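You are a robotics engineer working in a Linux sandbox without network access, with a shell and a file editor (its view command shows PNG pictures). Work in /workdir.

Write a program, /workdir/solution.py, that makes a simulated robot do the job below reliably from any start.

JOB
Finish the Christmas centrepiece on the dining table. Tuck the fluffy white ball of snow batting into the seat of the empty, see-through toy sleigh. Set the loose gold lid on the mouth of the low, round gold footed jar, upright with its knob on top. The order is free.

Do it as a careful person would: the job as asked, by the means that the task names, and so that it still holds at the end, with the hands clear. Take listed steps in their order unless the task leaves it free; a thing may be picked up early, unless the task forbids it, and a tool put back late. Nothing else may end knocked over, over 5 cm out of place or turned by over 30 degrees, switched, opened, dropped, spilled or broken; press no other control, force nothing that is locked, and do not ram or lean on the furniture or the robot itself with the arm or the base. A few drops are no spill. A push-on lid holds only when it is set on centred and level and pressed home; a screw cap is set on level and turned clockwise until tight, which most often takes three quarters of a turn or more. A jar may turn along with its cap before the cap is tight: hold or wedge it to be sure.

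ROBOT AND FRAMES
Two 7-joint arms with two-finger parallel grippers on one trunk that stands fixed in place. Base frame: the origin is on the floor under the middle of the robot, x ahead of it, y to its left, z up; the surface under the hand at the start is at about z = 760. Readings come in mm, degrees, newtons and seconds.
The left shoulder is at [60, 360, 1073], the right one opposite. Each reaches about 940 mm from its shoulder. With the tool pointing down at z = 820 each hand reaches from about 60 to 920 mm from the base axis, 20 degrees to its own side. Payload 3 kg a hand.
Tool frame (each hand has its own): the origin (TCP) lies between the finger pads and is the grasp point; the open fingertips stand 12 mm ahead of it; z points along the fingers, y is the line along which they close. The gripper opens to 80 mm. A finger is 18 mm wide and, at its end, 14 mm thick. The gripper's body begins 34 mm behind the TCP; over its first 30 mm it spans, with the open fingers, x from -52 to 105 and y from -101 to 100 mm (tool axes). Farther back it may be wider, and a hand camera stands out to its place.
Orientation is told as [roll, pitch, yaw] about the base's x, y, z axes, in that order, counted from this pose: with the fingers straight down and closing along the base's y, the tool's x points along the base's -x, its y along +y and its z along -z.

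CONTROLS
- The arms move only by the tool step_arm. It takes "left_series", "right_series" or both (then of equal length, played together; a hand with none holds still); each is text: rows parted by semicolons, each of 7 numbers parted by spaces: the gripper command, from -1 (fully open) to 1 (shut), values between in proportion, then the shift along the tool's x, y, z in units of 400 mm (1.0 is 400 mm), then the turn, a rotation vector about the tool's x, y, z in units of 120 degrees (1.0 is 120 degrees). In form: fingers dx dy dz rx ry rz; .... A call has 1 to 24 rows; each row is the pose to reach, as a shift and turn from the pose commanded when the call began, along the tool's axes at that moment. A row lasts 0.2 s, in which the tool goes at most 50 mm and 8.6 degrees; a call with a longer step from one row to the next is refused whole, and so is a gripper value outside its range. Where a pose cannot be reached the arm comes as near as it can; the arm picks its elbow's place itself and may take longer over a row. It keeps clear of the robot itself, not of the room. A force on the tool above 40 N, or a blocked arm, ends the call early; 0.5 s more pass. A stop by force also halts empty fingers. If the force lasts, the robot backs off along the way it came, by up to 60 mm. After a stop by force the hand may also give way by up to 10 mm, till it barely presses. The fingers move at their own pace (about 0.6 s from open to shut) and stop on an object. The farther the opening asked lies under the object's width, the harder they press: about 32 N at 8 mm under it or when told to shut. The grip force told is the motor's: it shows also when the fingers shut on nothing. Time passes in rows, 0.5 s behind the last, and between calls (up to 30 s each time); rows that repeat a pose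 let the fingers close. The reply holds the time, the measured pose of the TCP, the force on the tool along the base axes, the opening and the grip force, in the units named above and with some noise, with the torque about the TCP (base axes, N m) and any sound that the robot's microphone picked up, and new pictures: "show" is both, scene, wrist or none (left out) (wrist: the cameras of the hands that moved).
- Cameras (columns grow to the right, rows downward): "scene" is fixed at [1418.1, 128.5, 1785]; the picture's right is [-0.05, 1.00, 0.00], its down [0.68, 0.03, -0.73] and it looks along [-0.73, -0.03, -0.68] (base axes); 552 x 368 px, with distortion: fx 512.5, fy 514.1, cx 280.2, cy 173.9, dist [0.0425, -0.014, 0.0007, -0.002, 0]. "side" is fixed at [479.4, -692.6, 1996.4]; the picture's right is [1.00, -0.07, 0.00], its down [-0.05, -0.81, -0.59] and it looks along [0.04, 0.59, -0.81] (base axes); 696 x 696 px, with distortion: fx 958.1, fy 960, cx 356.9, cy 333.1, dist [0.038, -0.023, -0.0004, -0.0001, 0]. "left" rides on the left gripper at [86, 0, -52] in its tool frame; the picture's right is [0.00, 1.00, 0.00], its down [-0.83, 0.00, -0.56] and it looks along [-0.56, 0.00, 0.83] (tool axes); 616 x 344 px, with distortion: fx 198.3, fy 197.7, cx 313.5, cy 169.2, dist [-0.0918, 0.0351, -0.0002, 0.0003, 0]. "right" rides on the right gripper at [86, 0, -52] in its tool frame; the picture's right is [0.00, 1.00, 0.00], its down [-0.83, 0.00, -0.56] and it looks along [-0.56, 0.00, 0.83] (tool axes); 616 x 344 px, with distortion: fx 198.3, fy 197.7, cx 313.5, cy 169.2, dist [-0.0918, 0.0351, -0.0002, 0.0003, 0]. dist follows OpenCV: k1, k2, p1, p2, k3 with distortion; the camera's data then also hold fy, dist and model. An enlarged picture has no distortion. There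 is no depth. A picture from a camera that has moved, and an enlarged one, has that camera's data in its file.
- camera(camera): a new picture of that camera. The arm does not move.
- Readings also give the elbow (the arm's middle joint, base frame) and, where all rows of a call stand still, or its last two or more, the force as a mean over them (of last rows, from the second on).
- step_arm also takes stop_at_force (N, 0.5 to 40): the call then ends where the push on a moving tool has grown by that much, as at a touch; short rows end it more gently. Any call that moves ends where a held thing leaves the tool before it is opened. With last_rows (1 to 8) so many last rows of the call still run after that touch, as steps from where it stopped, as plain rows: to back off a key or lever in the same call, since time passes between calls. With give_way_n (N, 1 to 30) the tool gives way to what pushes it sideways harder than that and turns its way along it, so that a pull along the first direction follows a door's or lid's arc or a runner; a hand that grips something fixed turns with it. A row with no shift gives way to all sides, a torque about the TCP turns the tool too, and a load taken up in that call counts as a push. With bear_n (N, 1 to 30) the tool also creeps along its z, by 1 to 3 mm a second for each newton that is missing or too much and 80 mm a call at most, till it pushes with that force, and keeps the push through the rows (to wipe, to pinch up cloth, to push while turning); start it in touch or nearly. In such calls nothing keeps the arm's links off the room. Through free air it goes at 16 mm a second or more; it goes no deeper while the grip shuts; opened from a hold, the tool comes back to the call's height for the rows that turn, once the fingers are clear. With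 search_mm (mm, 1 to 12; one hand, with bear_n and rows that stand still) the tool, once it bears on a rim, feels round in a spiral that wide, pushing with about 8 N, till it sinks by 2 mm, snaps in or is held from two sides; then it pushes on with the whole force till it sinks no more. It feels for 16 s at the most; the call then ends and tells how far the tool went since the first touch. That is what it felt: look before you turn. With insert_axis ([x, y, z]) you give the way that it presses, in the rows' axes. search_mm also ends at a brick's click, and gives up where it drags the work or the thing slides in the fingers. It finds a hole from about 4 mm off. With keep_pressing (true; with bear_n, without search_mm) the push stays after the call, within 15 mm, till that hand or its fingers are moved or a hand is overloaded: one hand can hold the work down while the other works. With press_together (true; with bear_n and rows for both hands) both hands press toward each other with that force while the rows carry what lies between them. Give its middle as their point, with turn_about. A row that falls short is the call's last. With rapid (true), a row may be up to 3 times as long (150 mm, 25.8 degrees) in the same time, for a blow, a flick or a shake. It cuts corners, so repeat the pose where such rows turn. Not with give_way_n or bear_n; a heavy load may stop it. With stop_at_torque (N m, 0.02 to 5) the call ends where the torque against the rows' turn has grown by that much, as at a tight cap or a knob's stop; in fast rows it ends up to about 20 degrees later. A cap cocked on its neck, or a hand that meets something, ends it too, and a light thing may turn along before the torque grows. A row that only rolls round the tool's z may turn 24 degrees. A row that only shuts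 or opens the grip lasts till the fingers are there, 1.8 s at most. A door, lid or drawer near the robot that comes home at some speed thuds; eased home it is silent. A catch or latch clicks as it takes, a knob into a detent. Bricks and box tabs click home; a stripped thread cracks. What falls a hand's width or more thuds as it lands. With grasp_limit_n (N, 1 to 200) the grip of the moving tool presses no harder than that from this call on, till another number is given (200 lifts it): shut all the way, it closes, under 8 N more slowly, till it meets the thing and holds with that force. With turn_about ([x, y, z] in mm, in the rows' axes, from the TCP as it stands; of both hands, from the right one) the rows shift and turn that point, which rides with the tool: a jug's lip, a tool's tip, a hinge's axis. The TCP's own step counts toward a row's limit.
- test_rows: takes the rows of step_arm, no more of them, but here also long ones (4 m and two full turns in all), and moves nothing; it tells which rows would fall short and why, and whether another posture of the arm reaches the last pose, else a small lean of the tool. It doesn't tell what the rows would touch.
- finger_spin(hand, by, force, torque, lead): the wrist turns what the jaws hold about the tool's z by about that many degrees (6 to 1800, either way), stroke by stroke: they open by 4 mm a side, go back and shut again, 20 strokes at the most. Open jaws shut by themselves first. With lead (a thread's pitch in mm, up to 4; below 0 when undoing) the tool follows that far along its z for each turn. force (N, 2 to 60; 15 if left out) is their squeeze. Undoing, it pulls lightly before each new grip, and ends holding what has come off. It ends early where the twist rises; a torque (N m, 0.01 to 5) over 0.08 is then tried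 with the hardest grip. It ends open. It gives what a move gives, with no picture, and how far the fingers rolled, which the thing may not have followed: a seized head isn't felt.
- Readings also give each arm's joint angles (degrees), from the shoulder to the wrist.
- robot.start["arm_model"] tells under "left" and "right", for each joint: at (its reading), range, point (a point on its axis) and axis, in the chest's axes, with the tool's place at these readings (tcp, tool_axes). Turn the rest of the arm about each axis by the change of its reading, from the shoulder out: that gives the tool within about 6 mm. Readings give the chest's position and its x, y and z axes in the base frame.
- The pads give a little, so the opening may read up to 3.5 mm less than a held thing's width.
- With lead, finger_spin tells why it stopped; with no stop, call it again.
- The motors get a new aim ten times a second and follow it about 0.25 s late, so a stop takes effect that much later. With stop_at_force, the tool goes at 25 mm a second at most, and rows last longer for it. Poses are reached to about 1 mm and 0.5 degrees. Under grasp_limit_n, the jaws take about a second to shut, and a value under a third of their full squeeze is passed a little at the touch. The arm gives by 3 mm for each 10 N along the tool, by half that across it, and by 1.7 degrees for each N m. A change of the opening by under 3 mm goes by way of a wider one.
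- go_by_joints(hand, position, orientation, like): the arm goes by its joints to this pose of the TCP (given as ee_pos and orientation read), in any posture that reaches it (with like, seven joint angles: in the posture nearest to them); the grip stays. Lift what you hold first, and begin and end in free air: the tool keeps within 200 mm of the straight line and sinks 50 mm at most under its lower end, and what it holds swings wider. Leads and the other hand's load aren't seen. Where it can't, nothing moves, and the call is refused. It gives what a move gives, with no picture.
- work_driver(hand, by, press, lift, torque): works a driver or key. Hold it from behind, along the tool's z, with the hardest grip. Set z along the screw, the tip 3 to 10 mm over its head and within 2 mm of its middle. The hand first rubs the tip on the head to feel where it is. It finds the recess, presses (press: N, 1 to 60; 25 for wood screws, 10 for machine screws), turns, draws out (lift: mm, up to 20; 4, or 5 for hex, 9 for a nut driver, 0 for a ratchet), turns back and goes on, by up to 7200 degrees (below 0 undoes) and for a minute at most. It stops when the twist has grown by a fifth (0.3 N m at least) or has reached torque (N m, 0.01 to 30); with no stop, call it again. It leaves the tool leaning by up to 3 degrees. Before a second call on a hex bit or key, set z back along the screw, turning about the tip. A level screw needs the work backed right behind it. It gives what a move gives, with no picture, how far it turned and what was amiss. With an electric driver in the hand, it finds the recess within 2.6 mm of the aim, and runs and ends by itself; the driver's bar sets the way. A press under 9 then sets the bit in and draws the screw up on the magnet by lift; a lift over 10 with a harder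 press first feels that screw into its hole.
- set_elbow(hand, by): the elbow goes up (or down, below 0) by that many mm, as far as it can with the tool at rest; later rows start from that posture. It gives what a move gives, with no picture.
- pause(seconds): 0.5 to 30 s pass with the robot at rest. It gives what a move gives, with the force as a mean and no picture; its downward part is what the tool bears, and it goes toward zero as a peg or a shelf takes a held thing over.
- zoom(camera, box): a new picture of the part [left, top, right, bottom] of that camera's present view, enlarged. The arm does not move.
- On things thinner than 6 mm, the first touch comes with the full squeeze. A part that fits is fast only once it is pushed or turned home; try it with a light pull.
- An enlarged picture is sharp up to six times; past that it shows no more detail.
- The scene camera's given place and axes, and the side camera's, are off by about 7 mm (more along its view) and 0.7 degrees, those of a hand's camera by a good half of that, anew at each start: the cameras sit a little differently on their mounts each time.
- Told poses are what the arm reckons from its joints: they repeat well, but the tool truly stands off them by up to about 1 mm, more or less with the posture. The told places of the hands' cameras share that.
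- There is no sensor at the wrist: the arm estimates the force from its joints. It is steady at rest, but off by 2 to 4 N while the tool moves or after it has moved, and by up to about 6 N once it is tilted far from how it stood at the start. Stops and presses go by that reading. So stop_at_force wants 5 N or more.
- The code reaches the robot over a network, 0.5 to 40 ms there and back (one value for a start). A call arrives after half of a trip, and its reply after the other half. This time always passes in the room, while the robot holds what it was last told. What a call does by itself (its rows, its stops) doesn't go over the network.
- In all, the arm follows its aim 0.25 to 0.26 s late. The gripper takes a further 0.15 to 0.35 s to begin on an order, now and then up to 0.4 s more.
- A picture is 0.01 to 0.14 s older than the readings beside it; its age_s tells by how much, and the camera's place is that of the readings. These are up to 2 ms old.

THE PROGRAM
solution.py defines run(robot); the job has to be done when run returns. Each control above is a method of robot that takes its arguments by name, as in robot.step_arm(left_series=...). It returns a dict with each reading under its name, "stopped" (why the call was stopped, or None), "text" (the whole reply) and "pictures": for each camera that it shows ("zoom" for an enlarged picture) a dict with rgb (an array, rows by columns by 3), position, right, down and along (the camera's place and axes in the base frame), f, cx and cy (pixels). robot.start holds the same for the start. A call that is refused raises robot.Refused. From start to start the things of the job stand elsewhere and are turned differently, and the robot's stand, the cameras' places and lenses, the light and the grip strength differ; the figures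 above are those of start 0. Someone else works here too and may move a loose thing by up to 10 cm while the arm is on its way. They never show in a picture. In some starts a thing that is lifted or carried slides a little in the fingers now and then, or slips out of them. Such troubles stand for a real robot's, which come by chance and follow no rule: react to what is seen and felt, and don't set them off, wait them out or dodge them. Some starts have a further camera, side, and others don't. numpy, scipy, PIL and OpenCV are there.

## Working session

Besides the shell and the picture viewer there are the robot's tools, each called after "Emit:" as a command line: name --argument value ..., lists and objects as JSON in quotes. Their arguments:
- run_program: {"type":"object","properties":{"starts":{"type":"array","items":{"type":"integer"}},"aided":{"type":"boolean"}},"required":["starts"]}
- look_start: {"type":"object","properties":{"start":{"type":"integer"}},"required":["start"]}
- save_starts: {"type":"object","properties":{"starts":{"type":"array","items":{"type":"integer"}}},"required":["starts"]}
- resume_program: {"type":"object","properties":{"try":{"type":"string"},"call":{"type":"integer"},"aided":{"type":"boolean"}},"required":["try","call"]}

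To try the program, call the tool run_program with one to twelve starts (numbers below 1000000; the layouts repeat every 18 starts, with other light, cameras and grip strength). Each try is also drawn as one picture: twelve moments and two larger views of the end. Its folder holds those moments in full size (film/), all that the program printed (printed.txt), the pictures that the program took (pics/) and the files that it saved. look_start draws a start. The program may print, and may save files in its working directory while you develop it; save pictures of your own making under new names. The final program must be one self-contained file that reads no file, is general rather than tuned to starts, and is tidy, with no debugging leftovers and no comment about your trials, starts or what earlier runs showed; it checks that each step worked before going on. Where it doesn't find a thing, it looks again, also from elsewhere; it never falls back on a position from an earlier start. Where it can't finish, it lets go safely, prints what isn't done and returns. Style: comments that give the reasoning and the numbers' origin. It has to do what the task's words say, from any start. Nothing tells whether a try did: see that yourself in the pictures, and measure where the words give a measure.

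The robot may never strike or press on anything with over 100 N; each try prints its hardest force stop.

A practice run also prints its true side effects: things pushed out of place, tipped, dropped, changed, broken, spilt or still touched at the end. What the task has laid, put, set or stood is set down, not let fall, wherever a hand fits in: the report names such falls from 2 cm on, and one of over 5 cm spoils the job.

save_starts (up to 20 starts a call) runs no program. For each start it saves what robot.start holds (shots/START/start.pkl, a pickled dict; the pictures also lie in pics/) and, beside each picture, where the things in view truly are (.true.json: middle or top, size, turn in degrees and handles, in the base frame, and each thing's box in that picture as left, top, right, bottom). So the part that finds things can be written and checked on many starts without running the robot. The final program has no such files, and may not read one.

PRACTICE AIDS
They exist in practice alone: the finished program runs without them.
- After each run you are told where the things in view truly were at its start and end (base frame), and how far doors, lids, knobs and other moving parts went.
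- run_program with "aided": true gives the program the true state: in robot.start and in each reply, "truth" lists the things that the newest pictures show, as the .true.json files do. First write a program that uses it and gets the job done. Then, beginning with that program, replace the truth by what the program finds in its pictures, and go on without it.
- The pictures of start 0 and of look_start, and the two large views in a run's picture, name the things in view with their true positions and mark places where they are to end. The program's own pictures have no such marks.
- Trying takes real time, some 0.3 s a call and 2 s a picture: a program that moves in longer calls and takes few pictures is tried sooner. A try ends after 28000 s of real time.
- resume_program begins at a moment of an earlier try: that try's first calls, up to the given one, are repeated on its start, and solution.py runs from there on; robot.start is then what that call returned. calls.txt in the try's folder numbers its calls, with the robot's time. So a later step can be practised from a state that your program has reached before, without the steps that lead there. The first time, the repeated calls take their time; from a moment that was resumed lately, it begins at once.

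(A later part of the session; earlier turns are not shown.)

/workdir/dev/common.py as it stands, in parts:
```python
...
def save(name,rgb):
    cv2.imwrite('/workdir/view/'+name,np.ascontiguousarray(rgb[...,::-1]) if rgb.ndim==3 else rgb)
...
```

Emit:
run_program --starts '[18008,18014,18012,18013,18015,18016,18017,18006,18002]'

```text
start 18008: the program ran to its end; ended at 290 s after 168 calls; force stops 0; side effects: none; picture: runs/022_start18008/film.png
truly, at the start (base frame, mm): tuft of snow batting middle [481.0, -200.0, 789.0]; left sleigh seat top [808.0, -98.0, 795.0], turned -115.0 degrees; jar lid middle [525.0, 93.0, 813.0], turned -39.0 degrees; footed jar middle [790.0, 102.0, 829.0], turned -90.0 degrees; hammered ball ornament middle [666.0, -147.0, 798.0], turned -120.0 degrees; domed urn lid middle [926.0, -370.0, 1281.0], turned -90.0 degrees
truly, at the end (base frame, mm): tuft of snow batting middle [811.0, -97.0, 824.0]; left sleigh seat top [808.0, -98.0, 795.0], turned -115.0 degrees; jar lid middle [791.0, 102.0, 935.0], turned -39.0 degrees; footed jar middle [790.0, 102.0, 829.0], turned -90.0 degrees; glitter bauble middle [446.0, 763.0, 1035.0], turned -11.0 degrees; hammered ball ornament middle [687.0, -513.0, 798.0], turned -49.0 degrees
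truly, parts that move: lantern door turns from 0 (shut) to 120 (open) degrees: 0 at the start, 0 to 0 on the way, 0 at the end
Setback: stopped in row 8 (left hand): the held thing left the tool; the commanded pose is now the measured one
Setback: stopped in row 9 (left hand): the held thing left the tool; the commanded pose is now the measured one

start 18014: the program ran to its end; ended at 168 s after 88 calls; force stops 0; side effects: none; picture: runs/022_start18014/film.png
truly, at the start (base frame, mm): tuft of snow batting middle [431.0, -250.0, 789.0]; left sleigh seat top [758.0, -148.0, 795.0], turned -115.0 degrees; jar lid middle [409.0, -41.0, 813.0], turned -132.0 degrees; footed jar middle [740.0, 52.0, 829.0], turned -90.0 degrees; hammered ball ornament middle [616.0, -197.0, 798.0], turned -120.0 degrees; deer figurine middle [727.0, 211.0, 846.0], turned -127.0 degrees; domed urn lid middle [876.0, -420.0, 1281.0], turned -90.0 degrees; toy sleigh middle [757.0, -149.0, 831.0], turned -115.0 degrees; tall brass urn middle [875.0, -420.0, 993.0], turned -90.0 degrees
truly, at the end (base frame, mm): tuft of snow batting middle [757.0, -148.0, 824.0]; left sleigh seat top [758.0, -148.0, 795.0], turned -115.0 degrees; jar lid middle [740.0, 52.0, 935.0], turned -132.0 degrees; footed jar middle [740.0, 52.0, 829.0], turned -90.0 degrees; glitter bauble middle [396.0, 713.0, 1035.0], turned -11.0 degrees; hammered ball ornament middle [637.0, -563.0, 798.0], turned -49.0 degrees; hammered ball ornament middle [616.0, -197.0, 798.0], turned -120.0 degrees
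truly, parts that move: lantern door turns from 0 (shut) to 120 (open) degrees: 0 at the start, 0 to 0 on the way, 0 at the end

start 18012: the program ran to its end; ended at 169 s after 87 calls; force stops 0; side effects: none; picture: runs/022_start18012/film.png
truly, at the start (base frame, mm): tuft of snow batting middle [431.0, -200.0, 789.0]; left sleigh seat top [758.0, -98.0, 795.0], turned -115.0 degrees; jar lid middle [380.0, 50.0, 813.0], turned 150.0 degrees; footed jar middle [740.0, 102.0, 829.0], turned -90.0 degrees; domed urn lid middle [876.0, -370.0, 1281.0], turned -90.0 degrees; tall brass urn middle [875.0, -370.0, 993.0], turned -90.0 degrees; hammered ball ornament middle [616.0, -147.0, 798.0], turned -120.0 degrees; hammered ball ornament middle [637.0, -513.0, 798.0], turned -49.0 degrees; table runner middle [746.0, -363.0, 761.0], its own corners [[573.0, 555.0, 761.0], [572.0, -1277.0, 761.0], [917.0, -1279.0, 761.0], [918.0, 552.0, 761.0]], 100% lying open; toy sleigh middle [757.0, -99.0, 831.0], turned -115.0 degrees; deer figurine middle [727.0, 261.0, 846.0], turned -127.0 degrees
truly, at the end (base frame, mm): tuft of snow batting middle [758.0, -100.0, 824.0]; left sleigh seat top [758.0, -98.0, 795.0], turned -115.0 degrees; jar lid middle [740.0, 103.0, 936.0], turned 150.0 degrees; footed jar middle [740.0, 102.0, 829.0], turned -90.0 degrees; glitter bauble middle [396.0, 763.0, 1035.0], turned -11.0 degrees; hammered ball ornament middle [637.0, -513.0, 798.0], turned -49.0 degrees; hammered ball ornament middle [616.0, -147.0, 798.0], turned -120.0 degrees
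truly, parts that move: lantern door turns from 0 (shut) to 120 (open) degrees: 0 at the start, 0 to 0 on the way, 0 at the end

start 18013: the program ran to its end; ended at 169 s after 87 calls; force stops 0; side effects: none; picture: runs/022_start18013/film.png
truly, at the start (base frame, mm): tuft of snow batting middle [431.0, -200.0, 789.0]; left sleigh seat top [758.0, -98.0, 795.0], turned -115.0 degrees; jar lid middle [313.0, 153.0, 813.0], turned 7.0 degrees; footed jar middle [740.0, 102.0, 829.0], turned -90.0 degrees; hammered ball ornament middle [616.0, -147.0, 798.0], turned -120.0 degrees; deer figurine middle [727.0, 261.0, 846.0], turned -127.0 degrees; toy sleigh middle [757.0, -99.0, 831.0], turned -115.0 degrees; domed urn lid middle [876.0, -370.0, 1281.0], turned -90.0 degrees
truly, at the end (base frame, mm): tuft of snow batting middle [757.0, -97.0, 824.0]; left sleigh seat top [758.0, -98.0, 795.0], turned -115.0 degrees; jar lid middle [740.0, 102.0, 935.0], turned 6.0 degrees; footed jar middle [740.0, 102.0, 829.0], turned -90.0 degrees; glitter bauble middle [396.0, 763.0, 1035.0], turned -11.0 degrees; hammered ball ornament middle [637.0, -513.0, 798.0], turned -49.0 degrees; hammered ball ornament middle [616.0, -147.0, 798.0], turned -120.0 degrees
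truly, parts that move: lantern door turns from 0 (shut) to 120 (open) degrees: 0 at the start, 0 to 0 on the way, 0 at the end

start 18015: the program ran to its end; ended at 164 s after 88 calls; force stops 0; side effects: none; picture: runs/022_start18015/film.png
truly, at the start (base frame, mm): tuft of snow batting middle [381.0, -200.0, 789.0]; left sleigh seat top [708.0, -98.0, 795.0], turned -115.0 degrees; jar lid middle [356.0, -62.0, 813.0], turned 154.0 degrees; footed jar middle [690.0, 102.0, 829.0], turned -90.0 degrees; hammered ball ornament middle [566.0, -147.0, 798.0], turned -120.0 degrees; toy sleigh middle [707.0, -99.0, 831.0], turned -115.0 degrees; domed urn lid middle [826.0, -370.0, 1281.0], turned -90.0 degrees; tall brass urn middle [826.0, -370.0, 993.0], turned -90.0 degrees; deer figurine middle [677.0, 261.0, 846.0], turned -127.0 degrees; table runner middle [696.0, -363.0, 761.0], its own corners [[522.0, 555.0, 761.0], [522.0, -1276.0, 761.0], [867.0, -1279.0, 761.0], [867.0, 552.0, 761.0]], 100% lying open; hammered ball ornament middle [587.0, -513.0, 798.0], turned -49.0 degrees
truly, at the end (base frame, mm): tuft of snow batting middle [709.0, -97.0, 824.0]; left sleigh seat top [708.0, -98.0, 795.0], turned -115.0 degrees; jar lid middle [691.0, 102.0, 935.0], turned 154.0 degrees; footed jar middle [690.0, 102.0, 829.0], turned -90.0 degrees; hammered ball ornament middle [587.0, -513.0, 798.0], turned -49.0 degrees; glitter bauble middle [346.0, 763.0, 1035.0], turned -11.0 degrees; hammered ball ornament middle [566.0, -147.0, 798.0], turned -120.0 degrees; deer figurine middle [677.0, 261.0, 846.0], turned -127.0 degrees; tall brass urn middle [826.0, -370.0, 993.0], turned -90.0 degrees; domed urn lid middle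 [826.0, -370.0, 1281.0], turned -90.0 degrees; table runner middle [696.0, -363.0, 761.0], its own corners [[522.0, 555.0, 761.0], [522.0, -1276.0, 761.0], [867.0, -1279.0, 761.0], [867.0, 552.0, 761.0]], 100% lying open
truly, parts that move: lantern door turns from 0 (shut) to 120 (open) degrees: 0 at the start, 0 to 0 on the way, 0 at the end

start 18016: the program ran to its end; ended at 165 s after 87 calls; force stops 0; side effects: none; picture: runs/022_start18016/film.png
truly, at the start (base frame, mm): tuft of snow batting middle [431.0, -150.0, 789.0]; left sleigh seat top [758.0, -48.0, 795.0], turned -115.0 degrees; jar lid middle [350.0, 143.0, 813.0], turned -45.0 degrees; footed jar middle [740.0, 152.0, 829.0], turned -90.0 degrees; hammered ball ornament middle [616.0, -97.0, 798.0], turned -120.0 degrees; tall brass urn middle [875.0, -320.0, 993.0], turned -90.0 degrees; toy sleigh middle [757.0, -49.0, 831.0], turned -115.0 degrees; deer figurine middle [727.0, 311.0, 846.0], turned -127.0 degrees; table runner middle [746.0, -313.0, 761.0], its own corners [[573.0, 605.0, 761.0], [572.0, -1227.0, 761.0], [917.0, -1229.0, 761.0], [918.0, 602.0, 761.0]], 100% lying open
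truly, at the end (base frame, mm): tuft of snow batting middle [759.0, -49.0, 824.0]; left sleigh seat top [758.0, -48.0, 795.0], turned -115.0 degrees; jar lid middle [741.0, 151.0, 935.0], turned -45.0 degrees; footed jar middle [740.0, 152.0, 828.0], turned -90.0 degrees; hammered ball ornament middle [637.0, -463.0, 798.0], turned -49.0 degrees; deer figurine middle [727.0, 311.0, 846.0], turned -127.0 degrees
truly, parts that move: lantern door turns from 0 (shut) to 120 (open) degrees: 0 at the start, 0 to 0 on the way, 0 at the end

start 18017: the program ran to its end; ended at 162 s after 87 calls; force stops 0; side effects: none; picture: runs/022_start18017/film.png
truly, at the start (base frame, mm): tuft of snow batting middle [381.0, -200.0, 789.0]; left sleigh seat top [708.0, -98.0, 795.0], turned -115.0 degrees; jar lid middle [382.0, 97.0, 813.0], turned 170.0 degrees; footed jar middle [690.0, 102.0, 829.0], turned -90.0 degrees; tall brass urn middle [825.0, -370.0, 993.0], turned -90.0 degrees; deer figurine middle [677.0, 261.0, 846.0], turned -127.0 degrees; hammered ball ornament middle [566.0, -147.0, 798.0], turned -120.0 degrees; toy sleigh middle [707.0, -99.0, 831.0], turned -115.0 degrees
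truly, at the end (base frame, mm): tuft of snow batting middle [707.0, -96.0, 824.0]; left sleigh seat top [708.0, -98.0, 795.0], turned -115.0 degrees; jar lid middle [691.0, 102.0, 935.0], turned 170.0 degrees; footed jar middle [690.0, 102.0, 829.0], turned -90.0 degrees; hammered ball ornament middle [587.0, -513.0, 798.0], turned -49.0 degrees; hammered ball ornament middle [566.0, -147.0, 798.0], turned -120.0 degrees; deer figurine middle [677.0, 261.0, 846.0], turned -127.0 degrees; tall brass urn middle [825.0, -370.0, 993.0], turned -90.0 degrees; table runner middle [696.0, -363.0, 761.0], its own corners [[523.0, 555.0, 761.0], [522.0, -1277.0, 761.0], [867.0, -1279.0, 761.0], [868.0, 552.0, 761.0]], 100% lying open
truly, parts that move: lantern door turns from 0 (shut) to 120 (open) degrees: 0 at the start, 0 to 0 on the way, 0 at the end

start 18006: the program ran to its end; ended at 170 s after 88 calls; force stops 0; side effects: none; picture: runs/022_start18006/film.png
truly, at the start (base frame, mm): tuft of snow batting middle [481.0, -250.0, 789.0]; left sleigh seat top [808.0, -148.0, 795.0], turned -115.0 degrees; jar lid middle [461.0, -73.0, 813.0], turned -39.0 degrees; footed jar middle [790.0, 52.0, 829.0], turned -90.0 degrees; domed urn lid middle [926.0, -420.0, 1281.0], turned -90.0 degrees; hammered ball ornament middle [666.0, -197.0, 798.0], turned -120.0 degrees; tall brass urn middle [925.0, -420.0, 993.0], turned -90.0 degrees; toy sleigh middle [807.0, -149.0, 831.0], turned -115.0 degrees; hammered ball ornament middle [687.0, -563.0, 798.0], turned -49.0 degrees; table runner middle [796.0, -413.0, 761.0], its own corners [[623.0, 505.0, 761.0], [622.0, -1327.0, 761.0], [967.0, -1329.0, 761.0], [967.0, 502.0, 761.0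]], 100% lying open
truly, at the end (base frame, mm): tuft of snow batting middle [807.0, -148.0, 824.0]; left sleigh seat top [808.0, -148.0, 795.0], turned -115.0 degrees; jar lid middle [790.0, 52.0, 935.0], turned -38.0 degrees; footed jar middle [790.0, 52.0, 829.0], turned -90.0 degrees; glitter bauble middle [446.0, 713.0, 1035.0], turned -11.0 degrees; hammered ball ornament middle [666.0, -197.0, 798.0], turned -120.0 degrees; hammered ball ornament middle [687.0, -563.0, 798.0], turned -49.0 degrees
truly, parts that move: lantern door turns from 0 (shut) to 120 (open) degrees: 0 at the start, 0 to 0 on the way, 0 at the end

start 18002: the program ran to its end; ended at 167 s after 87 calls; force stops 0; side effects: none; picture: runs/022_start18002/film.png
truly, at the start (base frame, mm): tuft of snow batting middle [381.0, -200.0, 789.0]; left sleigh seat top [708.0, -98.0, 795.0], turned -115.0 degrees; jar lid middle [310.0, 33.0, 813.0], turned 47.0 degrees; footed jar middle [690.0, 102.0, 829.0], turned -90.0 degrees; hammered ball ornament middle [566.0, -147.0, 798.0], turned -120.0 degrees; deer figurine middle [677.0, 261.0, 846.0], turned -127.0 degrees; toy sleigh middle [707.0, -99.0, 831.0], turned -115.0 degrees; tall brass urn middle [826.0, -370.0, 993.0], turned -90.0 degrees; table runner middle [696.0, -363.0, 761.0], its own corners [[522.0, 555.0, 761.0], [522.0, -1276.0, 761.0], [867.0, -1279.0, 761.0], [867.0, 552.0, 761.0]], 100% lying open
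truly, at the end (base frame, mm): tuft of snow batting middle [707.0, -99.0, 824.0]; left sleigh seat top [708.0, -98.0, 795.0], turned -115.0 degrees; jar lid middle [691.0, 102.0, 935.0], turned 47.0 degrees; footed jar middle [690.0, 102.0, 829.0], turned -90.0 degrees; hammered ball ornament middle [587.0, -513.0, 798.0], turned -49.0 degrees; hammered ball ornament middle [566.0, -147.0, 798.0], turned -120.0 degrees; deer figurine middle [677.0, 261.0, 846.0], turned -127.0 degrees; tall brass urn middle [826.0, -370.0, 993.0], turned -90.0 degrees; table runner middle [696.0, -363.0, 761.0], its own corners [[522.0, 555.0, 761.0], [522.0, -1276.0, 761.0], [867.0, -1279.0, 761.0], [867.0, 552.0, 761.0]], 100% lying open
truly, parts that move: lantern door turns from 0 (shut) to 120 (open) degrees: 0 at the start, 0 to 0 on the way, 0 at the end
```

Emit:
run_program --starts '[54000,54001,54003,54004,54005,54007,54009,54010,54011]'

```text
start 54000: the program ran to its end; ended at 289 s after 166 calls; force stops 0; side effects: none; picture: runs/023_start54000/film.png
truly, at the start (base frame, mm): tuft of snow batting middle [431.0, -150.0, 789.0]; left sleigh seat top [758.0, -48.0, 795.0], turned -115.0 degrees; jar lid middle [302.0, 151.0, 813.0], turned -87.0 degrees; footed jar middle [740.0, 152.0, 829.0], turned -90.0 degrees; hammered ball ornament middle [616.0, -97.0, 798.0], turned -120.0 degrees; deer figurine middle [727.0, 311.0, 846.0], turned -127.0 degrees; toy sleigh middle [757.0, -49.0, 831.0], turned -115.0 degrees
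truly, at the end (base frame, mm): tuft of snow batting middle [759.0, -48.0, 824.0]; left sleigh seat top [758.0, -48.0, 795.0], turned -115.0 degrees; jar lid middle [741.0, 152.0, 935.0], turned -88.0 degrees; footed jar middle [740.0, 152.0, 829.0], turned -90.0 degrees; hammered ball ornament middle [637.0, -463.0, 798.0], turned -49.0 degrees; glitter bauble middle [396.0, 813.0, 1035.0], turned -11.0 degrees; deer figurine middle [727.0, 311.0, 846.0], turned -127.0 degrees
truly, parts that move: lantern door turns from 0 (shut) to 120 (open) degrees: 0 at the start, 0 to 0 on the way, 0 at the end
Setback: the lid is no longer where it was seen

start 54001: the program ran to its end; ended at 245 s after 133 calls; force stops 0; side effects: none; picture: runs/023_start54001/film.png
truly, at the start (base frame, mm): tuft of snow batting middle [431.0, -250.0, 789.0]; left sleigh seat top [758.0, -148.0, 795.0], turned -115.0 degrees; jar lid middle [335.0, -121.0, 813.0], turned 8.0 degrees; footed jar middle [740.0, 52.0, 829.0], turned -90.0 degrees; deer figurine middle [727.0, 211.0, 846.0], turned -127.0 degrees; hammered ball ornament middle [616.0, -197.0, 798.0], turned -120.0 degrees
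truly, at the end (base frame, mm): tuft of snow batting middle [757.0, -148.0, 824.0]; left sleigh seat top [758.0, -148.0, 795.0], turned -115.0 degrees; jar lid middle [739.0, 52.0, 935.0], turned 3.0 degrees; footed jar middle [740.0, 52.0, 829.0], turned -90.0 degrees; hammered ball ornament middle [637.0, -563.0, 798.0], turned -49.0 degrees; hammered ball ornament middle [616.0, -197.0, 798.0], turned -120.0 degrees
truly, parts that move: lantern door turns from 0 (shut) to 120 (open) degrees: 0 at the start, 0 to 0 on the way, 0 at the end
Setback: stopped in row 11 (left hand): the held thing left the tool; the commanded pose is now the measured one

start 54003: the program ran to its end; ended at 166 s after 88 calls; force stops 0; side effects: none; picture: runs/023_start54003/film.png
truly, at the start (base frame, mm): tuft of snow batting middle [381.0, -200.0, 789.0]; left sleigh seat top [708.0, -98.0, 795.0], turned -115.0 degrees; jar lid middle [267.0, -54.0, 813.0], turned -121.0 degrees; footed jar middle [690.0, 102.0, 829.0], turned -90.0 degrees; hammered ball ornament middle [566.0, -147.0, 798.0], turned -120.0 degrees; domed urn lid middle [826.0, -370.0, 1281.0], turned -90.0 degrees; tall brass urn middle [825.0, -370.0, 993.0], turned -90.0 degrees; deer figurine middle [677.0, 261.0, 846.0], turned -127.0 degrees; toy sleigh middle [707.0, -99.0, 831.0], turned -115.0 degrees; hammered ball ornament middle [587.0, -513.0, 798.0], turned -49.0 degrees; table runner middle [696.0, -363.0, 761.0], its own corners [[523.0, 555.0, 761.0], [522.0, -1277.0, 761.0], [867.0, -1279.0, 761.0], [868.0, 552.0, 761.0]], 100% lying open
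truly, at the end (base frame, mm): tuft of snow batting middle [708.0, -97.0, 824.0]; left sleigh seat top [708.0, -98.0, 795.0], turned -115.0 degrees; jar lid middle [691.0, 103.0, 935.0], turned -121.0 degrees; footed jar middle [690.0, 102.0, 829.0], turned -90.0 degrees; hammered ball ornament middle [587.0, -513.0, 798.0], turned -49.0 degrees; glitter bauble middle [346.0, 763.0, 1035.0], turned -11.0 degrees; hammered ball ornament middle [566.0, -147.0, 798.0], turned -120.0 degrees; deer figurine middle [677.0, 261.0, 846.0], turned -127.0 degrees; tall brass urn middle [825.0, -370.0, 993.0], turned -90.0 degrees; domed urn lid middle [826.0, -370.0, 1281.0], turned -90.0 degrees; table runner middle [696.0, -363.0, 761.0], its own corners [[523.0, 555.0, 761.0], [522.0, -1277.0, 761.0], [867.0, -1279.0, 761.0], [868.0, 552.0, 761.0]], 100% lying open
truly, parts that move: lantern door turns from 0 (shut) to 120 (open) degrees: 0 at the start, 0 to 0 on the way, 0 at the end

start 54004: the program ran to its end; ended at 166 s after 87 calls; force stops 0; side effects: none; picture: runs/023_start54004/film.png
truly, at the start (base frame, mm): tuft of snow batting middle [431.0, -150.0, 789.0]; left sleigh seat top [758.0, -48.0, 795.0], turned -115.0 degrees; jar lid middle [329.0, 110.0, 813.0], turned -15.0 degrees; footed jar middle [740.0, 152.0, 829.0], turned -90.0 degrees; hammered ball ornament middle [616.0, -97.0, 798.0], turned -120.0 degrees; domed urn lid middle [876.0, -320.0, 1281.0], turned -90.0 degrees; toy sleigh middle [757.0, -49.0, 831.0], turned -115.0 degrees; deer figurine middle [727.0, 311.0, 846.0], turned -127.0 degrees; tall brass urn middle [875.0, -320.0, 993.0], turned -90.0 degrees; table runner middle [746.0,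 -313.0, 761.0], its own corners [[573.0, 605.0, 761.0], [572.0, -1227.0, 761.0], [917.0, -1229.0, 761.0], [918.0, 602.0, 761.0]], 100% lying open
truly, at the end (base frame, mm): tuft of snow batting middle [760.0, -47.0, 824.0]; left sleigh seat top [758.0, -48.0, 795.0], turned -115.0 degrees; jar lid middle [741.0, 151.0, 935.0], turned -15.0 degrees; footed jar middle [740.0, 152.0, 829.0], turned -90.0 degrees; hammered ball ornament middle [637.0, -463.0, 798.0], turned -49.0 degrees; glitter bauble middle [396.0, 813.0, 1035.0], turned -11.0 degrees; deer figurine middle [727.0, 311.0, 846.0], turned -127.0 degrees
truly, parts that move: lantern door turns from 0 (shut) to 120 (open) degrees: 0 at the start, 0 to 0 on the way, 0 at the end

start 54005: the program ran to its end; ended at 165 s after 87 calls; force stops 0; side effects: none; picture: runs/023_start54005/film.png
truly, at the start (base frame, mm): tuft of snow batting middle [431.0, -150.0, 789.0]; left sleigh seat top [758.0, -48.0, 795.0], turned -115.0 degrees; jar lid middle [383.0, 122.0, 813.0], turned 62.0 degrees; footed jar middle [740.0, 152.0, 829.0], turned -90.0 degrees; domed urn lid middle [876.0, -320.0, 1281.0], turned -90.0 degrees; tall brass urn middle [875.0, -320.0, 993.0], turned -90.0 degrees; deer figurine middle [727.0, 311.0, 846.0], turned -127.0 degrees; hammered ball ornament middle [616.0, -97.0, 798.0], turned -120.0 degrees; toy sleigh middle [757.0, -49.0, 831.0], turned -115.0 degrees; table runner middle [746.0, -313.0, 761.0], its own corners [[573.0, 605.0, 761.0], [572.0, -1227.0, 761.0], [917.0, -1229.0, 761.0], [918.0, 602.0, 761.0]], 100% lying open; hammered ball ornament middle [637.0, -463.0, 798.0], turned -49.0 degrees
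truly, at the end (base frame, mm): tuft of snow batting middle [758.0, -47.0, 824.0]; left sleigh seat top [757.0, -48.0, 795.0], turned -115.0 degrees; jar lid middle [740.0, 151.0, 935.0], turned 62.0 degrees; footed jar middle [740.0, 152.0, 829.0], turned -90.0 degrees; hammered ball ornament middle [637.0, -463.0, 798.0], turned -49.0 degrees; deer figurine middle [727.0, 311.0, 846.0], turned -127.0 degrees
truly, parts that move: lantern door turns from 0 (shut) to 120 (open) degrees: 0 at the start, 0 to 0 on the way, 0 at the end

start 54007: the program ran to its end; ended at 163 s after 91 calls; force stops 0; side effects: none; picture: runs/023_start54007/film.png
truly, at the start (base frame, mm): tuft of snow batting middle [381.0, -250.0, 789.0]; left sleigh seat top [708.0, -148.0, 795.0], turned -115.0 degrees; jar lid middle [400.0, -40.0, 813.0], turned -92.0 degrees; footed jar middle [690.0, 52.0, 829.0], turned -90.0 degrees; domed urn lid middle [826.0, -420.0, 1281.0], turned -90.0 degrees; hammered ball ornament middle [566.0, -197.0, 798.0], turned -120.0 degrees; tall brass urn middle [825.0, -420.0, 993.0], turned -90.0 degrees; deer figurine middle [677.0, 211.0, 846.0], turned -127.0 degrees; toy sleigh middle [707.0, -149.0, 831.0], turned -115.0 degrees; table runner middle [696.0, -413.0, 761.0], its own corners [[523.0, 505.0, 761.0], [522.0, -1327.0, 761.0], [867.0, -1329.0, 761.0], [867.0, 502.0, 761.0]], 100% lying open
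truly, at the end (base frame, mm): tuft of snow batting middle [707.0, -149.0, 824.0]; left sleigh seat top [708.0, -148.0, 795.0], turned -115.0 degrees; jar lid middle [689.0, 52.0, 935.0], turned -92.0 degrees; footed jar middle [690.0, 52.0, 828.0], turned -90.0 degrees; glitter bauble middle [346.0, 713.0, 1035.0], turned -11.0 degrees; hammered ball ornament middle [587.0, -563.0, 798.0], turned -49.0 degrees; hammered ball ornament middle [566.0, -197.0, 798.0], turned -120.0 degrees; tall brass urn middle [825.0, -420.0, 993.0], turned -90.0 degrees; domed urn lid middle [826.0, -420.0, 1281.0], turned -90.0 degrees; table runner middle [696.0, -413.0, 761.0], its own corners [[523.0, 505.0, 761.0], [522.0, -1327.0, 761.0], [867.0, -1329.0, 761.0], [867.0, 502.0, 761.0]], 100% lying open; deer figurine middle [677.0, 211.0, 846.0], turned -127.0 degrees
truly, parts that move: lantern door turns from 0 (shut) to 120 (open) degrees: 0 at the start, 0 to 0 on the way, 0 at the end

start 54009: the program ran to its end; ended at 162 s after 88 calls; force stops 0; side effects: none; picture: runs/023_start54009/film.png
truly, at the start (base frame, mm): tuft of snow batting middle [431.0, -250.0, 789.0]; left sleigh seat top [758.0, -148.0, 795.0], turned -115.0 degrees; jar lid middle [408.0, -82.0, 813.0], turned 134.0 degrees; footed jar middle [740.0, 52.0, 829.0], turned -90.0 degrees; deer figurine middle [727.0, 211.0, 846.0], turned -127.0 degrees; hammered ball ornament middle [616.0, -197.0, 798.0], turned -120.0 degrees
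truly, at the end (base frame, mm): tuft of snow batting middle [758.0, -150.0, 824.0]; left sleigh seat top [758.0, -148.0, 795.0], turned -115.0 degrees; jar lid middle [741.0, 53.0, 935.0], turned 134.0 degrees; footed jar middle [740.0, 52.0, 829.0], turned -90.0 degrees; hammered ball ornament middle [637.0, -563.0, 798.0], turned -49.0 degrees; hammered ball ornament middle [616.0, -197.0, 798.0], turned -120.0 degrees
truly, parts that move: lantern door turns from 0 (shut) to 120 (open) degrees: 0 at the start, 0 to 0 on the way, 0 at the end

start 54010: the program ran to its end; ended at 237 s after 133 calls; force stops 0; side effects: none; picture: runs/023_start54010/film.png
truly, at the start (base frame, mm): tuft of snow batting middle [431.0, -200.0, 789.0]; left sleigh seat top [758.0, -98.0, 795.0], turned -115.0 degrees; jar lid middle [439.0, -21.0, 813.0], turned 3.0 degrees; footed jar middle [740.0, 102.0, 829.0], turned -90.0 degrees; hammered ball ornament middle [616.0, -147.0, 798.0], turned -120.0 degrees; domed urn lid middle [876.0, -370.0, 1281.0], turned -90.0 degrees; toy sleigh middle [757.0, -99.0, 831.0], turned -115.0 degrees; deer figurine middle [727.0, 261.0, 846.0], turned -127.0 degrees
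truly, at the end (base frame, mm): tuft of snow batting middle [757.0, -98.0, 824.0]; left sleigh seat top [757.0, -98.0, 795.0], turned -115.0 degrees; jar lid middle [741.0, 103.0, 935.0], turned -9.0 degrees; footed jar middle [740.0, 102.0, 829.0], turned -90.0 degrees; glitter bauble middle [396.0, 763.0, 1035.0], turned -11.0 degrees; hammered ball ornament middle [637.0, -513.0, 798.0], turned -49.0 degrees; hammered ball ornament middle [616.0, -147.0, 798.0], turned -120.0 degrees
truly, parts that move: lantern door turns from 0 (shut) to 120 (open) degrees: 0 at the start, 0 to 0 on the way, 0 at the end
Setback: stopped in row 9 (left hand): the held thing left the tool; the commanded pose is now the measured one

start 54011: the program ran to its end; ended at 281 s after 163 calls; force stops 0; side effects: none; picture: runs/023_start54011/film.png
truly, at the start (base frame, mm): tuft of snow batting middle [431.0, -200.0, 789.0]; left sleigh seat top [758.0, -98.0, 795.0], turned -115.0 degrees; jar lid middle [435.0, -17.0, 813.0], turned -8.0 degrees; footed jar middle [740.0, 102.0, 829.0], turned -90.0 degrees; domed urn lid middle [876.0, -370.0, 1281.0], turned -90.0 degrees; deer figurine middle [727.0, 261.0, 846.0], turned -127.0 degrees; hammered ball ornament middle [616.0, -147.0, 798.0], turned -120.0 degrees; tall brass urn middle [875.0, -370.0, 993.0], turned -90.0 degrees; toy sleigh middle [757.0, -99.0, 831.0], turned -115.0 degrees
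truly, at the end (base frame, mm): tuft of snow batting middle [757.0, -99.0, 824.0]; left sleigh seat top [758.0, -98.0, 795.0], turned -115.0 degrees; jar lid middle [739.0, 102.0, 935.0], turned -12.0 degrees; footed jar middle [740.0, 102.0, 829.0], turned -90.0 degrees; glitter bauble middle [396.0, 763.0, 1035.0], turned -11.0 degrees; hammered ball ornament middle [637.0, -513.0, 798.0], turned -49.0 degrees; hammered ball ornament middle [616.0, -147.0, 798.0], turned -120.0 degrees
truly, parts that move: lantern door turns from 0 (shut) to 120 (open) degrees: 0 at the start, 0 to 0 on the way, 0 at the end
Setback: the lid is no longer where it was seen
Setback: stopped in row 12 (left hand): the held thing left the tool; the commanded pose is now the measured one
```

```bash
cd /workdir; md5sum solution.py; wc -l solution.py; ls runs | tail -20; ls runs/023_start54011
```

```text
41e2b03c738ce29477d84d5976ed7dc4  solution.py
1138 solution.py
020_start9008
021_start9008
022_start18002
022_start18006
022_start18008
022_start18012
022_start18013
022_start18014
022_start18015
022_start18016
022_start18017
023_start54000
023_start54001
023_start54003
023_start54004
023_start54005
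023_start54007
023_start54009
023_start54010
023_start54011
calls.txt
film
film.png
pics
printed.txt
solution.py
```

```bash
cd /workdir; for d in runs/022_* runs/023_*; do echo "== $d"; cat $d/printed.txt; done
```

```text
== runs/022_start18002
== runs/022_start18006
== runs/022_start18008
Setback: stopped in row 8 (left hand): the held thing left the tool; the commanded pose is now the measured one
Setback: stopped in row 9 (left hand): the held thing left the tool; the commanded pose is now the measured one
== runs/022_start18012
== runs/022_start18013
== runs/022_start18014
== runs/022_start18015
== runs/022_start18016
== runs/022_start18017
== runs/023_start54000
Setback: the lid is no longer where it was seen
== runs/023_start54001
Setback: stopped in row 11 (left hand): the held thing left the tool; the commanded pose is now the measured one
== runs/023_start54003
== runs/023_start54004
== runs/023_start54005
== runs/023_start54007
== runs/023_start54009
== runs/023_start54010
Setback: stopped in row 9 (left hand): the held thing left the tool; the commanded pose is now the measured one
== runs/023_start54011
Setback: the lid is no longer where it was seen
Setback: stopped in row 12 (left hand): the held thing left the tool; the commanded pose is now the measured one
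```

View /workdir/runs/023_start54011/film.png

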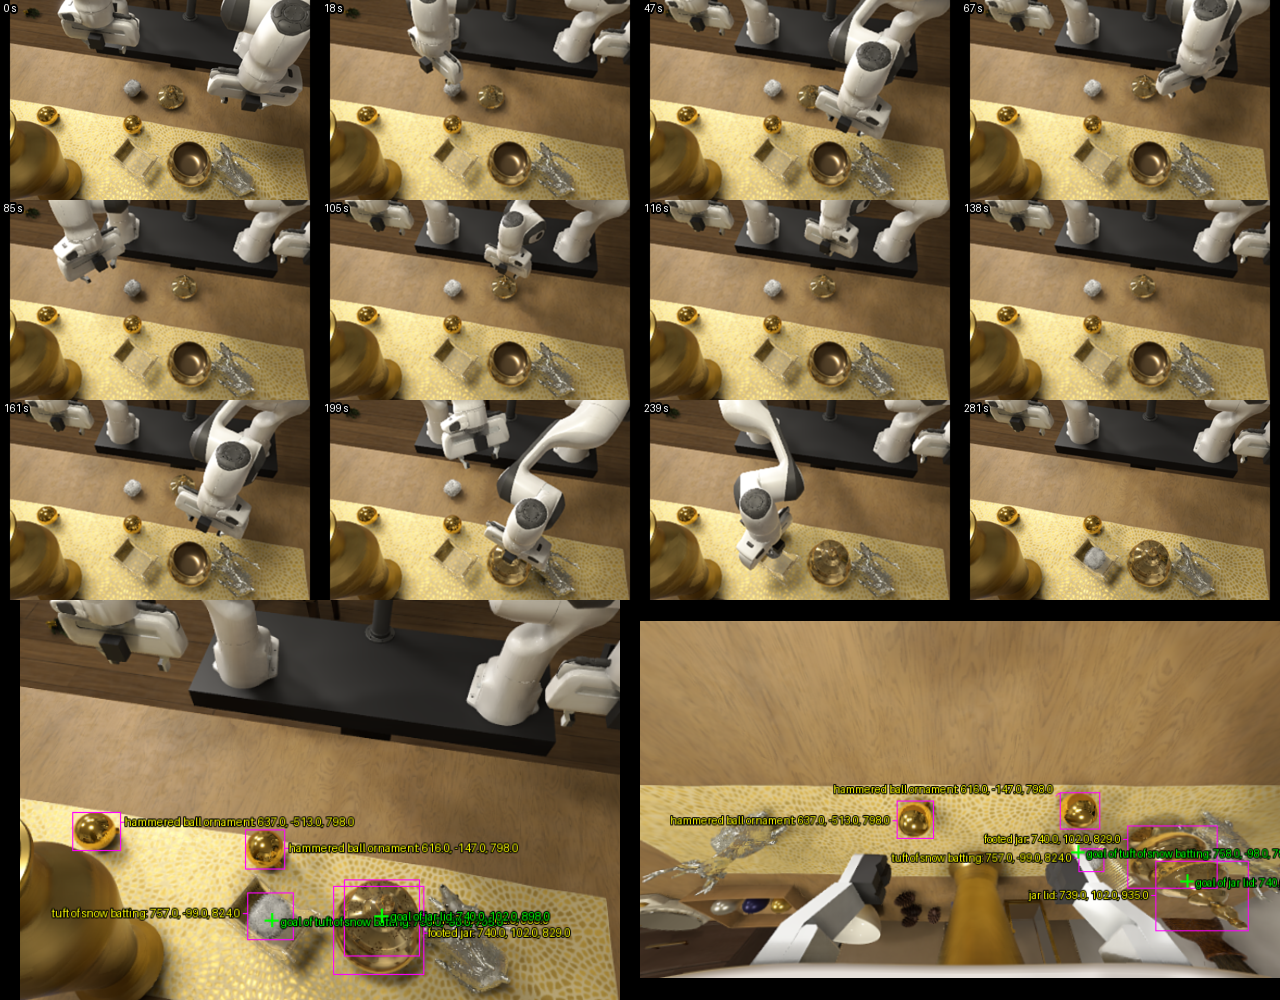

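```bash
cd /workdir; cut -c1-260 runs/023_start54011/calls.txt | head -90
```

```text
1 2.8 s step_arm
2 5.1 s step_arm
3 5.1 s zoom
4 7.5 s step_arm
5 7.5 s zoom
6 7.5 s camera
7 10.4 s step_arm
8 10.4 s zoom
9 13.2 s step_arm
10 13.2 s camera
11 15.3 s step_arm
12 18.3 s step_arm
13 18.3 s zoom
14 20.6 s step_arm
15 20.6 s zoom
16 20.6 s camera
17 23.6 s step_arm
18 23.6 s zoom
19 26.3 s step_arm
20 26.4 s camera
21 28.5 s step_arm
22 28.5 s zoom
23 28.5 s camera
24 47.4 s step_arm
25 47.4 s zoom
26 48.6 s step_arm
27 51.5 s step_arm
28 54.3 s step_arm
29 54.3 s zoom
30 56.9 s step_arm
31 60.8 s step_arm
32 61.7 s go_by_joints
33 62.9 s step_arm
34 63.8 s go_by_joints
35 66.7 s step_arm
36 66.8 s zoom
37 69.1 s step_arm
38 69.1 s zoom
39 69.1 s camera
40 72.1 s step_arm
41 72.1 s zoom
42 74.8 s step_arm
43 74.8 s camera
44 77.0 s step_arm
45 79.9 s step_arm
46 79.9 s zoom
47 82.2 s step_arm
48 82.3 s zoom
49 82.3 s camera
50 85.2 s step_arm
51 85.2 s zoom
52 88.0 s step_arm
53 88.0 s camera
54 90.1 s step_arm
55 90.1 s zoom
56 90.2 s camera
57 98.6 s step_arm
58 98.6 s zoom
59 101.8 s step_arm
60 104.5 s step_arm
61 104.5 s zoom
62 105.8 s step_arm
63 109.0 s step_arm
64 109.0 s camera
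65 110.0 s step_arm
66 111.8 s step_arm
67 113.1 s step_arm
68 116.0 s step_arm
69 117.3 s step_arm
70 118.2 s step_arm
71 119.9 s step_arm
72 123.5 s step_arm
73 124.3 s go_by_joints
74 125.2 s go_by_joints
75 128.2 s step_arm
76 128.2 s zoom
77 130.5 s step_arm
78 130.5 s zoom
79 130.6 s camera
80 133.5 s step_arm
81 133.5 s zoom
82 136.2 s step_arm
83 136.3 s camera
84 138.4 s step_arm
85 141.3 s step_arm
86 141.3 s zoom
87 143.7 s step_arm
88 143.7 s zoom
89 143.7 s camera
90 146.7 s step_arm
```

```bash
cd /workdir; grep -n "def \|^[A-Z_]* = " solution.py | sed -n 1,200p
```

```text
20:TABLE_Z = 760.0   # height of the table top, as given for the robot's stand
21:RUNNER_Z = 762.0  # the cloth runner on it is 2 mm thick
22:WORK_AREA = (120, 940, -520, 520)    # x and y ranges that the hands can work in
23:SEEN_AREA = (100, 1050, -550, 550)   # what the survey's pictures cover
24:SIDES = {"left": 1, "right": -1}
25:UP = np.array([0.0, 0.0, 1.0])
26:LEVEL = np.eye(3)
29:def turned(angles):
34:def heading(degrees):
40:def level_grid(area, step, z):
46:def blurred(image, sigma):
57:    def __init__(self, camera, picture, mount_error):
69:    def remount(self, error):
75:    def project(self, points):
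90:    def on_level(self, pixels, z):
97:    def holds(self, pixels):
100:    def pixels_per_mm(self, point):
103:    def aim(self):
107:    def edge_field(self, sigma):
126:def sample(image, pixels):
135:def pattern_matches(views):
144:    def window(image, cell, radius):
179:def calibrate(views):
191:    def gaps(errors):
197:    def misfit(scaled):
225:def joined(edges):
229:def ring(radius, height, count):
234:def line(corners, spacing=7.0):
245:def turned_outline(profile, creases):
253:    def outline(eye):
281:MOUTH_HEIGHT = 133.0
282:SEATED_HEIGHT = 120.0  # the lid's plug (radius 55) sinks 13 mm into the mouth (radius 58.5)
283:KNOB_HEIGHT = 80.0     # gripped here, the pads cover the bulb and their tips clear the cone
284:KNOB_WIDTH = 29.5
285:SEAT_HEIGHT = 33.0     # the seat is 87 mm long and 78 mm wide; its side walls are 35 mm high
287:LID = Shape(
297:JAR = Shape(
307:PANEL_EDGES = [line([(x, -38, z), (x, 38, z)])
309:SIDE_CURVES = (
314:SLEIGH_EDGES = joined(PANEL_EDGES + [line([(x, y, z) for x, z in curve])
316:SLEIGH = Shape(
329:SHAPE_SEEN = 0.36
332:def attitude(poses):
337:def knob(lid, over=0.0):
342:def alignment(field, directions):
349:def match(shape, views, poses, blur):
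369:def offsets(free, values):
376:def best_pose(shape, views, trials, free):
400:def fit(shape, views, pose, reach=8):
406:def fit_held_lid(views, tcp, axes):
421:def fit_lid_on_jar(views, jar):
437:def search(shape, views):
475:def peaks(score, count):
485:BATTING_MIDDLE = 29.0  # it is a rounded block, 58 mm high and 70 mm across its flats
486:BATTING_SEEN = 0.38    # between white all round (0.45 or more) and silver or a glint (0.3)
489:def whiteness(view, point):
494:def batting_match(views, middles):
515:def fit_batting(views, middle, reach, free=(0, 1)):
523:def search_batting(views):
537:def batting_footprint(view, middle):
559:OPEN = 80.0
560:FULL_GRIP = 200  # this value lifts the grasp limit
561:EMPTY = 6.0      # shut fingers read 17 mm or more on the batting, 15 or more on the knob
562:TOUCH = 6.0      # the lightest push that stands out from the force reading's 4 N of error
564:TRAVEL_Z = 1030.0
565:SURVEY_Z = 1100.0
572:def tool_axes(pitch, yaw):
577:def at_height(point, z):
584:    def __init__(self, robot, name):
593:    def read(self, reply):
599:    def bearing(self, point):
603:    def reaches(self, position, axes):
607:    def lean_for(self, position, tilt=LEVEL):
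613:    def leaning(self, position, yaw):
618:    def move(self, position=None, axes=None, pace=45.0, rest=1, **options):
660:    def rise(self, z=TRAVEL_Z):
664:    def travel(self, position, axes, z=TRAVEL_Z):
672:    def look_at(self, point, distance, slant):
685:    def park(self, work_y=0.0):
696:    def untwist(self):
706:    def set_opening(self, opening, rest=2, **options):
710:    def await_fingers(self):
718:    def grip(self, force, narrowest, widest):
728:    def release(self, opening=OPEN):
732:    def withdraw(self):
753:    def __init__(self, robot, hands):
758:    def view(self, name, picture):
761:    def wide(self, name):
764:    def zoom(self, name, box):
767:    def close_up(self, name, point, radius):
780:    def calibrate_on(self, close_views, other_views):
796:SURVEYS = (
801:SURVEY_BOX = [150, 60, 466, 236]  # the middle of a hand's picture, above its fingers
805:NUDGES = ((0, 0), (0, 0), (2.5, 0), (-2.5, 0), (0, 2.5), (0, -2.5))
806:KNOB_HOVER = 55.0        # this far over the grip, the fingertips are 15 mm over the knob
807:BATTING_GRIP = 16.0      # gripped this far over its middle, the fingers barely enter the seat
808:BATTING_CARRY_Z = 965.0  # its underside then passes 20 mm over the sleigh's back
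809:ATTEMPTS = 6             # a thing may be moved, and slip more than once, within one step
815:    def __init__(self, robot):
824:    def survey(self, stations):
858:    def locate(self, name):
867:    def expect(self, name, is_there):
873:    def refit(self, shape, views):
880:    def measure(self, shape):
888:    def assign_hands(self, place):
894:    def crowding(self, position, yaw, shapes):
909:    def grip_yaw(self, position, wanted, shapes, footprint=None):
911:        def cost(yaw):  # in mm of width; room counts most, and the wish only settles ties
917:    def watch(self, point):
921:    def check_unmoved(self, shape):
930:    def inspect(self, point):
938:    def set_lid(self):
956:    def pick_lid(self, lean, wanted_yaw):
974:    def see_held_lid(self):
984:    def hover_lid(self, foot):
998:    def seat_lid(self, jar):
1013:    def check_lid(self):
1024:    def recheck_lid(self):
1030:    def tuck_batting(self):
1056:    def pick_batting(self, sleigh, seat_yaw):
1079:    def check_batting(self):
1094:    def succeeds(self, action):
1103:    def withdraw(self):
1112:    def clear_hands(self):
1117:    def see_through(self, step, attempts=ATTEMPTS):
1125:def run(robot):
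```

```bash
cd /workdir; for d in runs/022_* runs/023_*; do md5sum $d/solution.py; done | cut -d' ' -f1 | sort | uniq -c; python - <<'E'
from PIL import Image
import glob
ds=sorted(glob.glob('/workdir/runs/022_*')+glob.glob('/workdir/runs/023_*'))
W,H=400,266
im=Image.new('RGB',(W*4,H*5))
for i,d in enumerate(ds):
    a=Image.open(d+'/film.png').convert('RGB')
    w,h=a.size
    im.paste(a.crop((20,h-400,620,h)).resize((W,H)),((i%4)*W,(i//4)*H))
im.save('/tmp/final_ends.png')
E
```

```text
     18 41e2b03c738ce29477d84d5976ed7dc4
```

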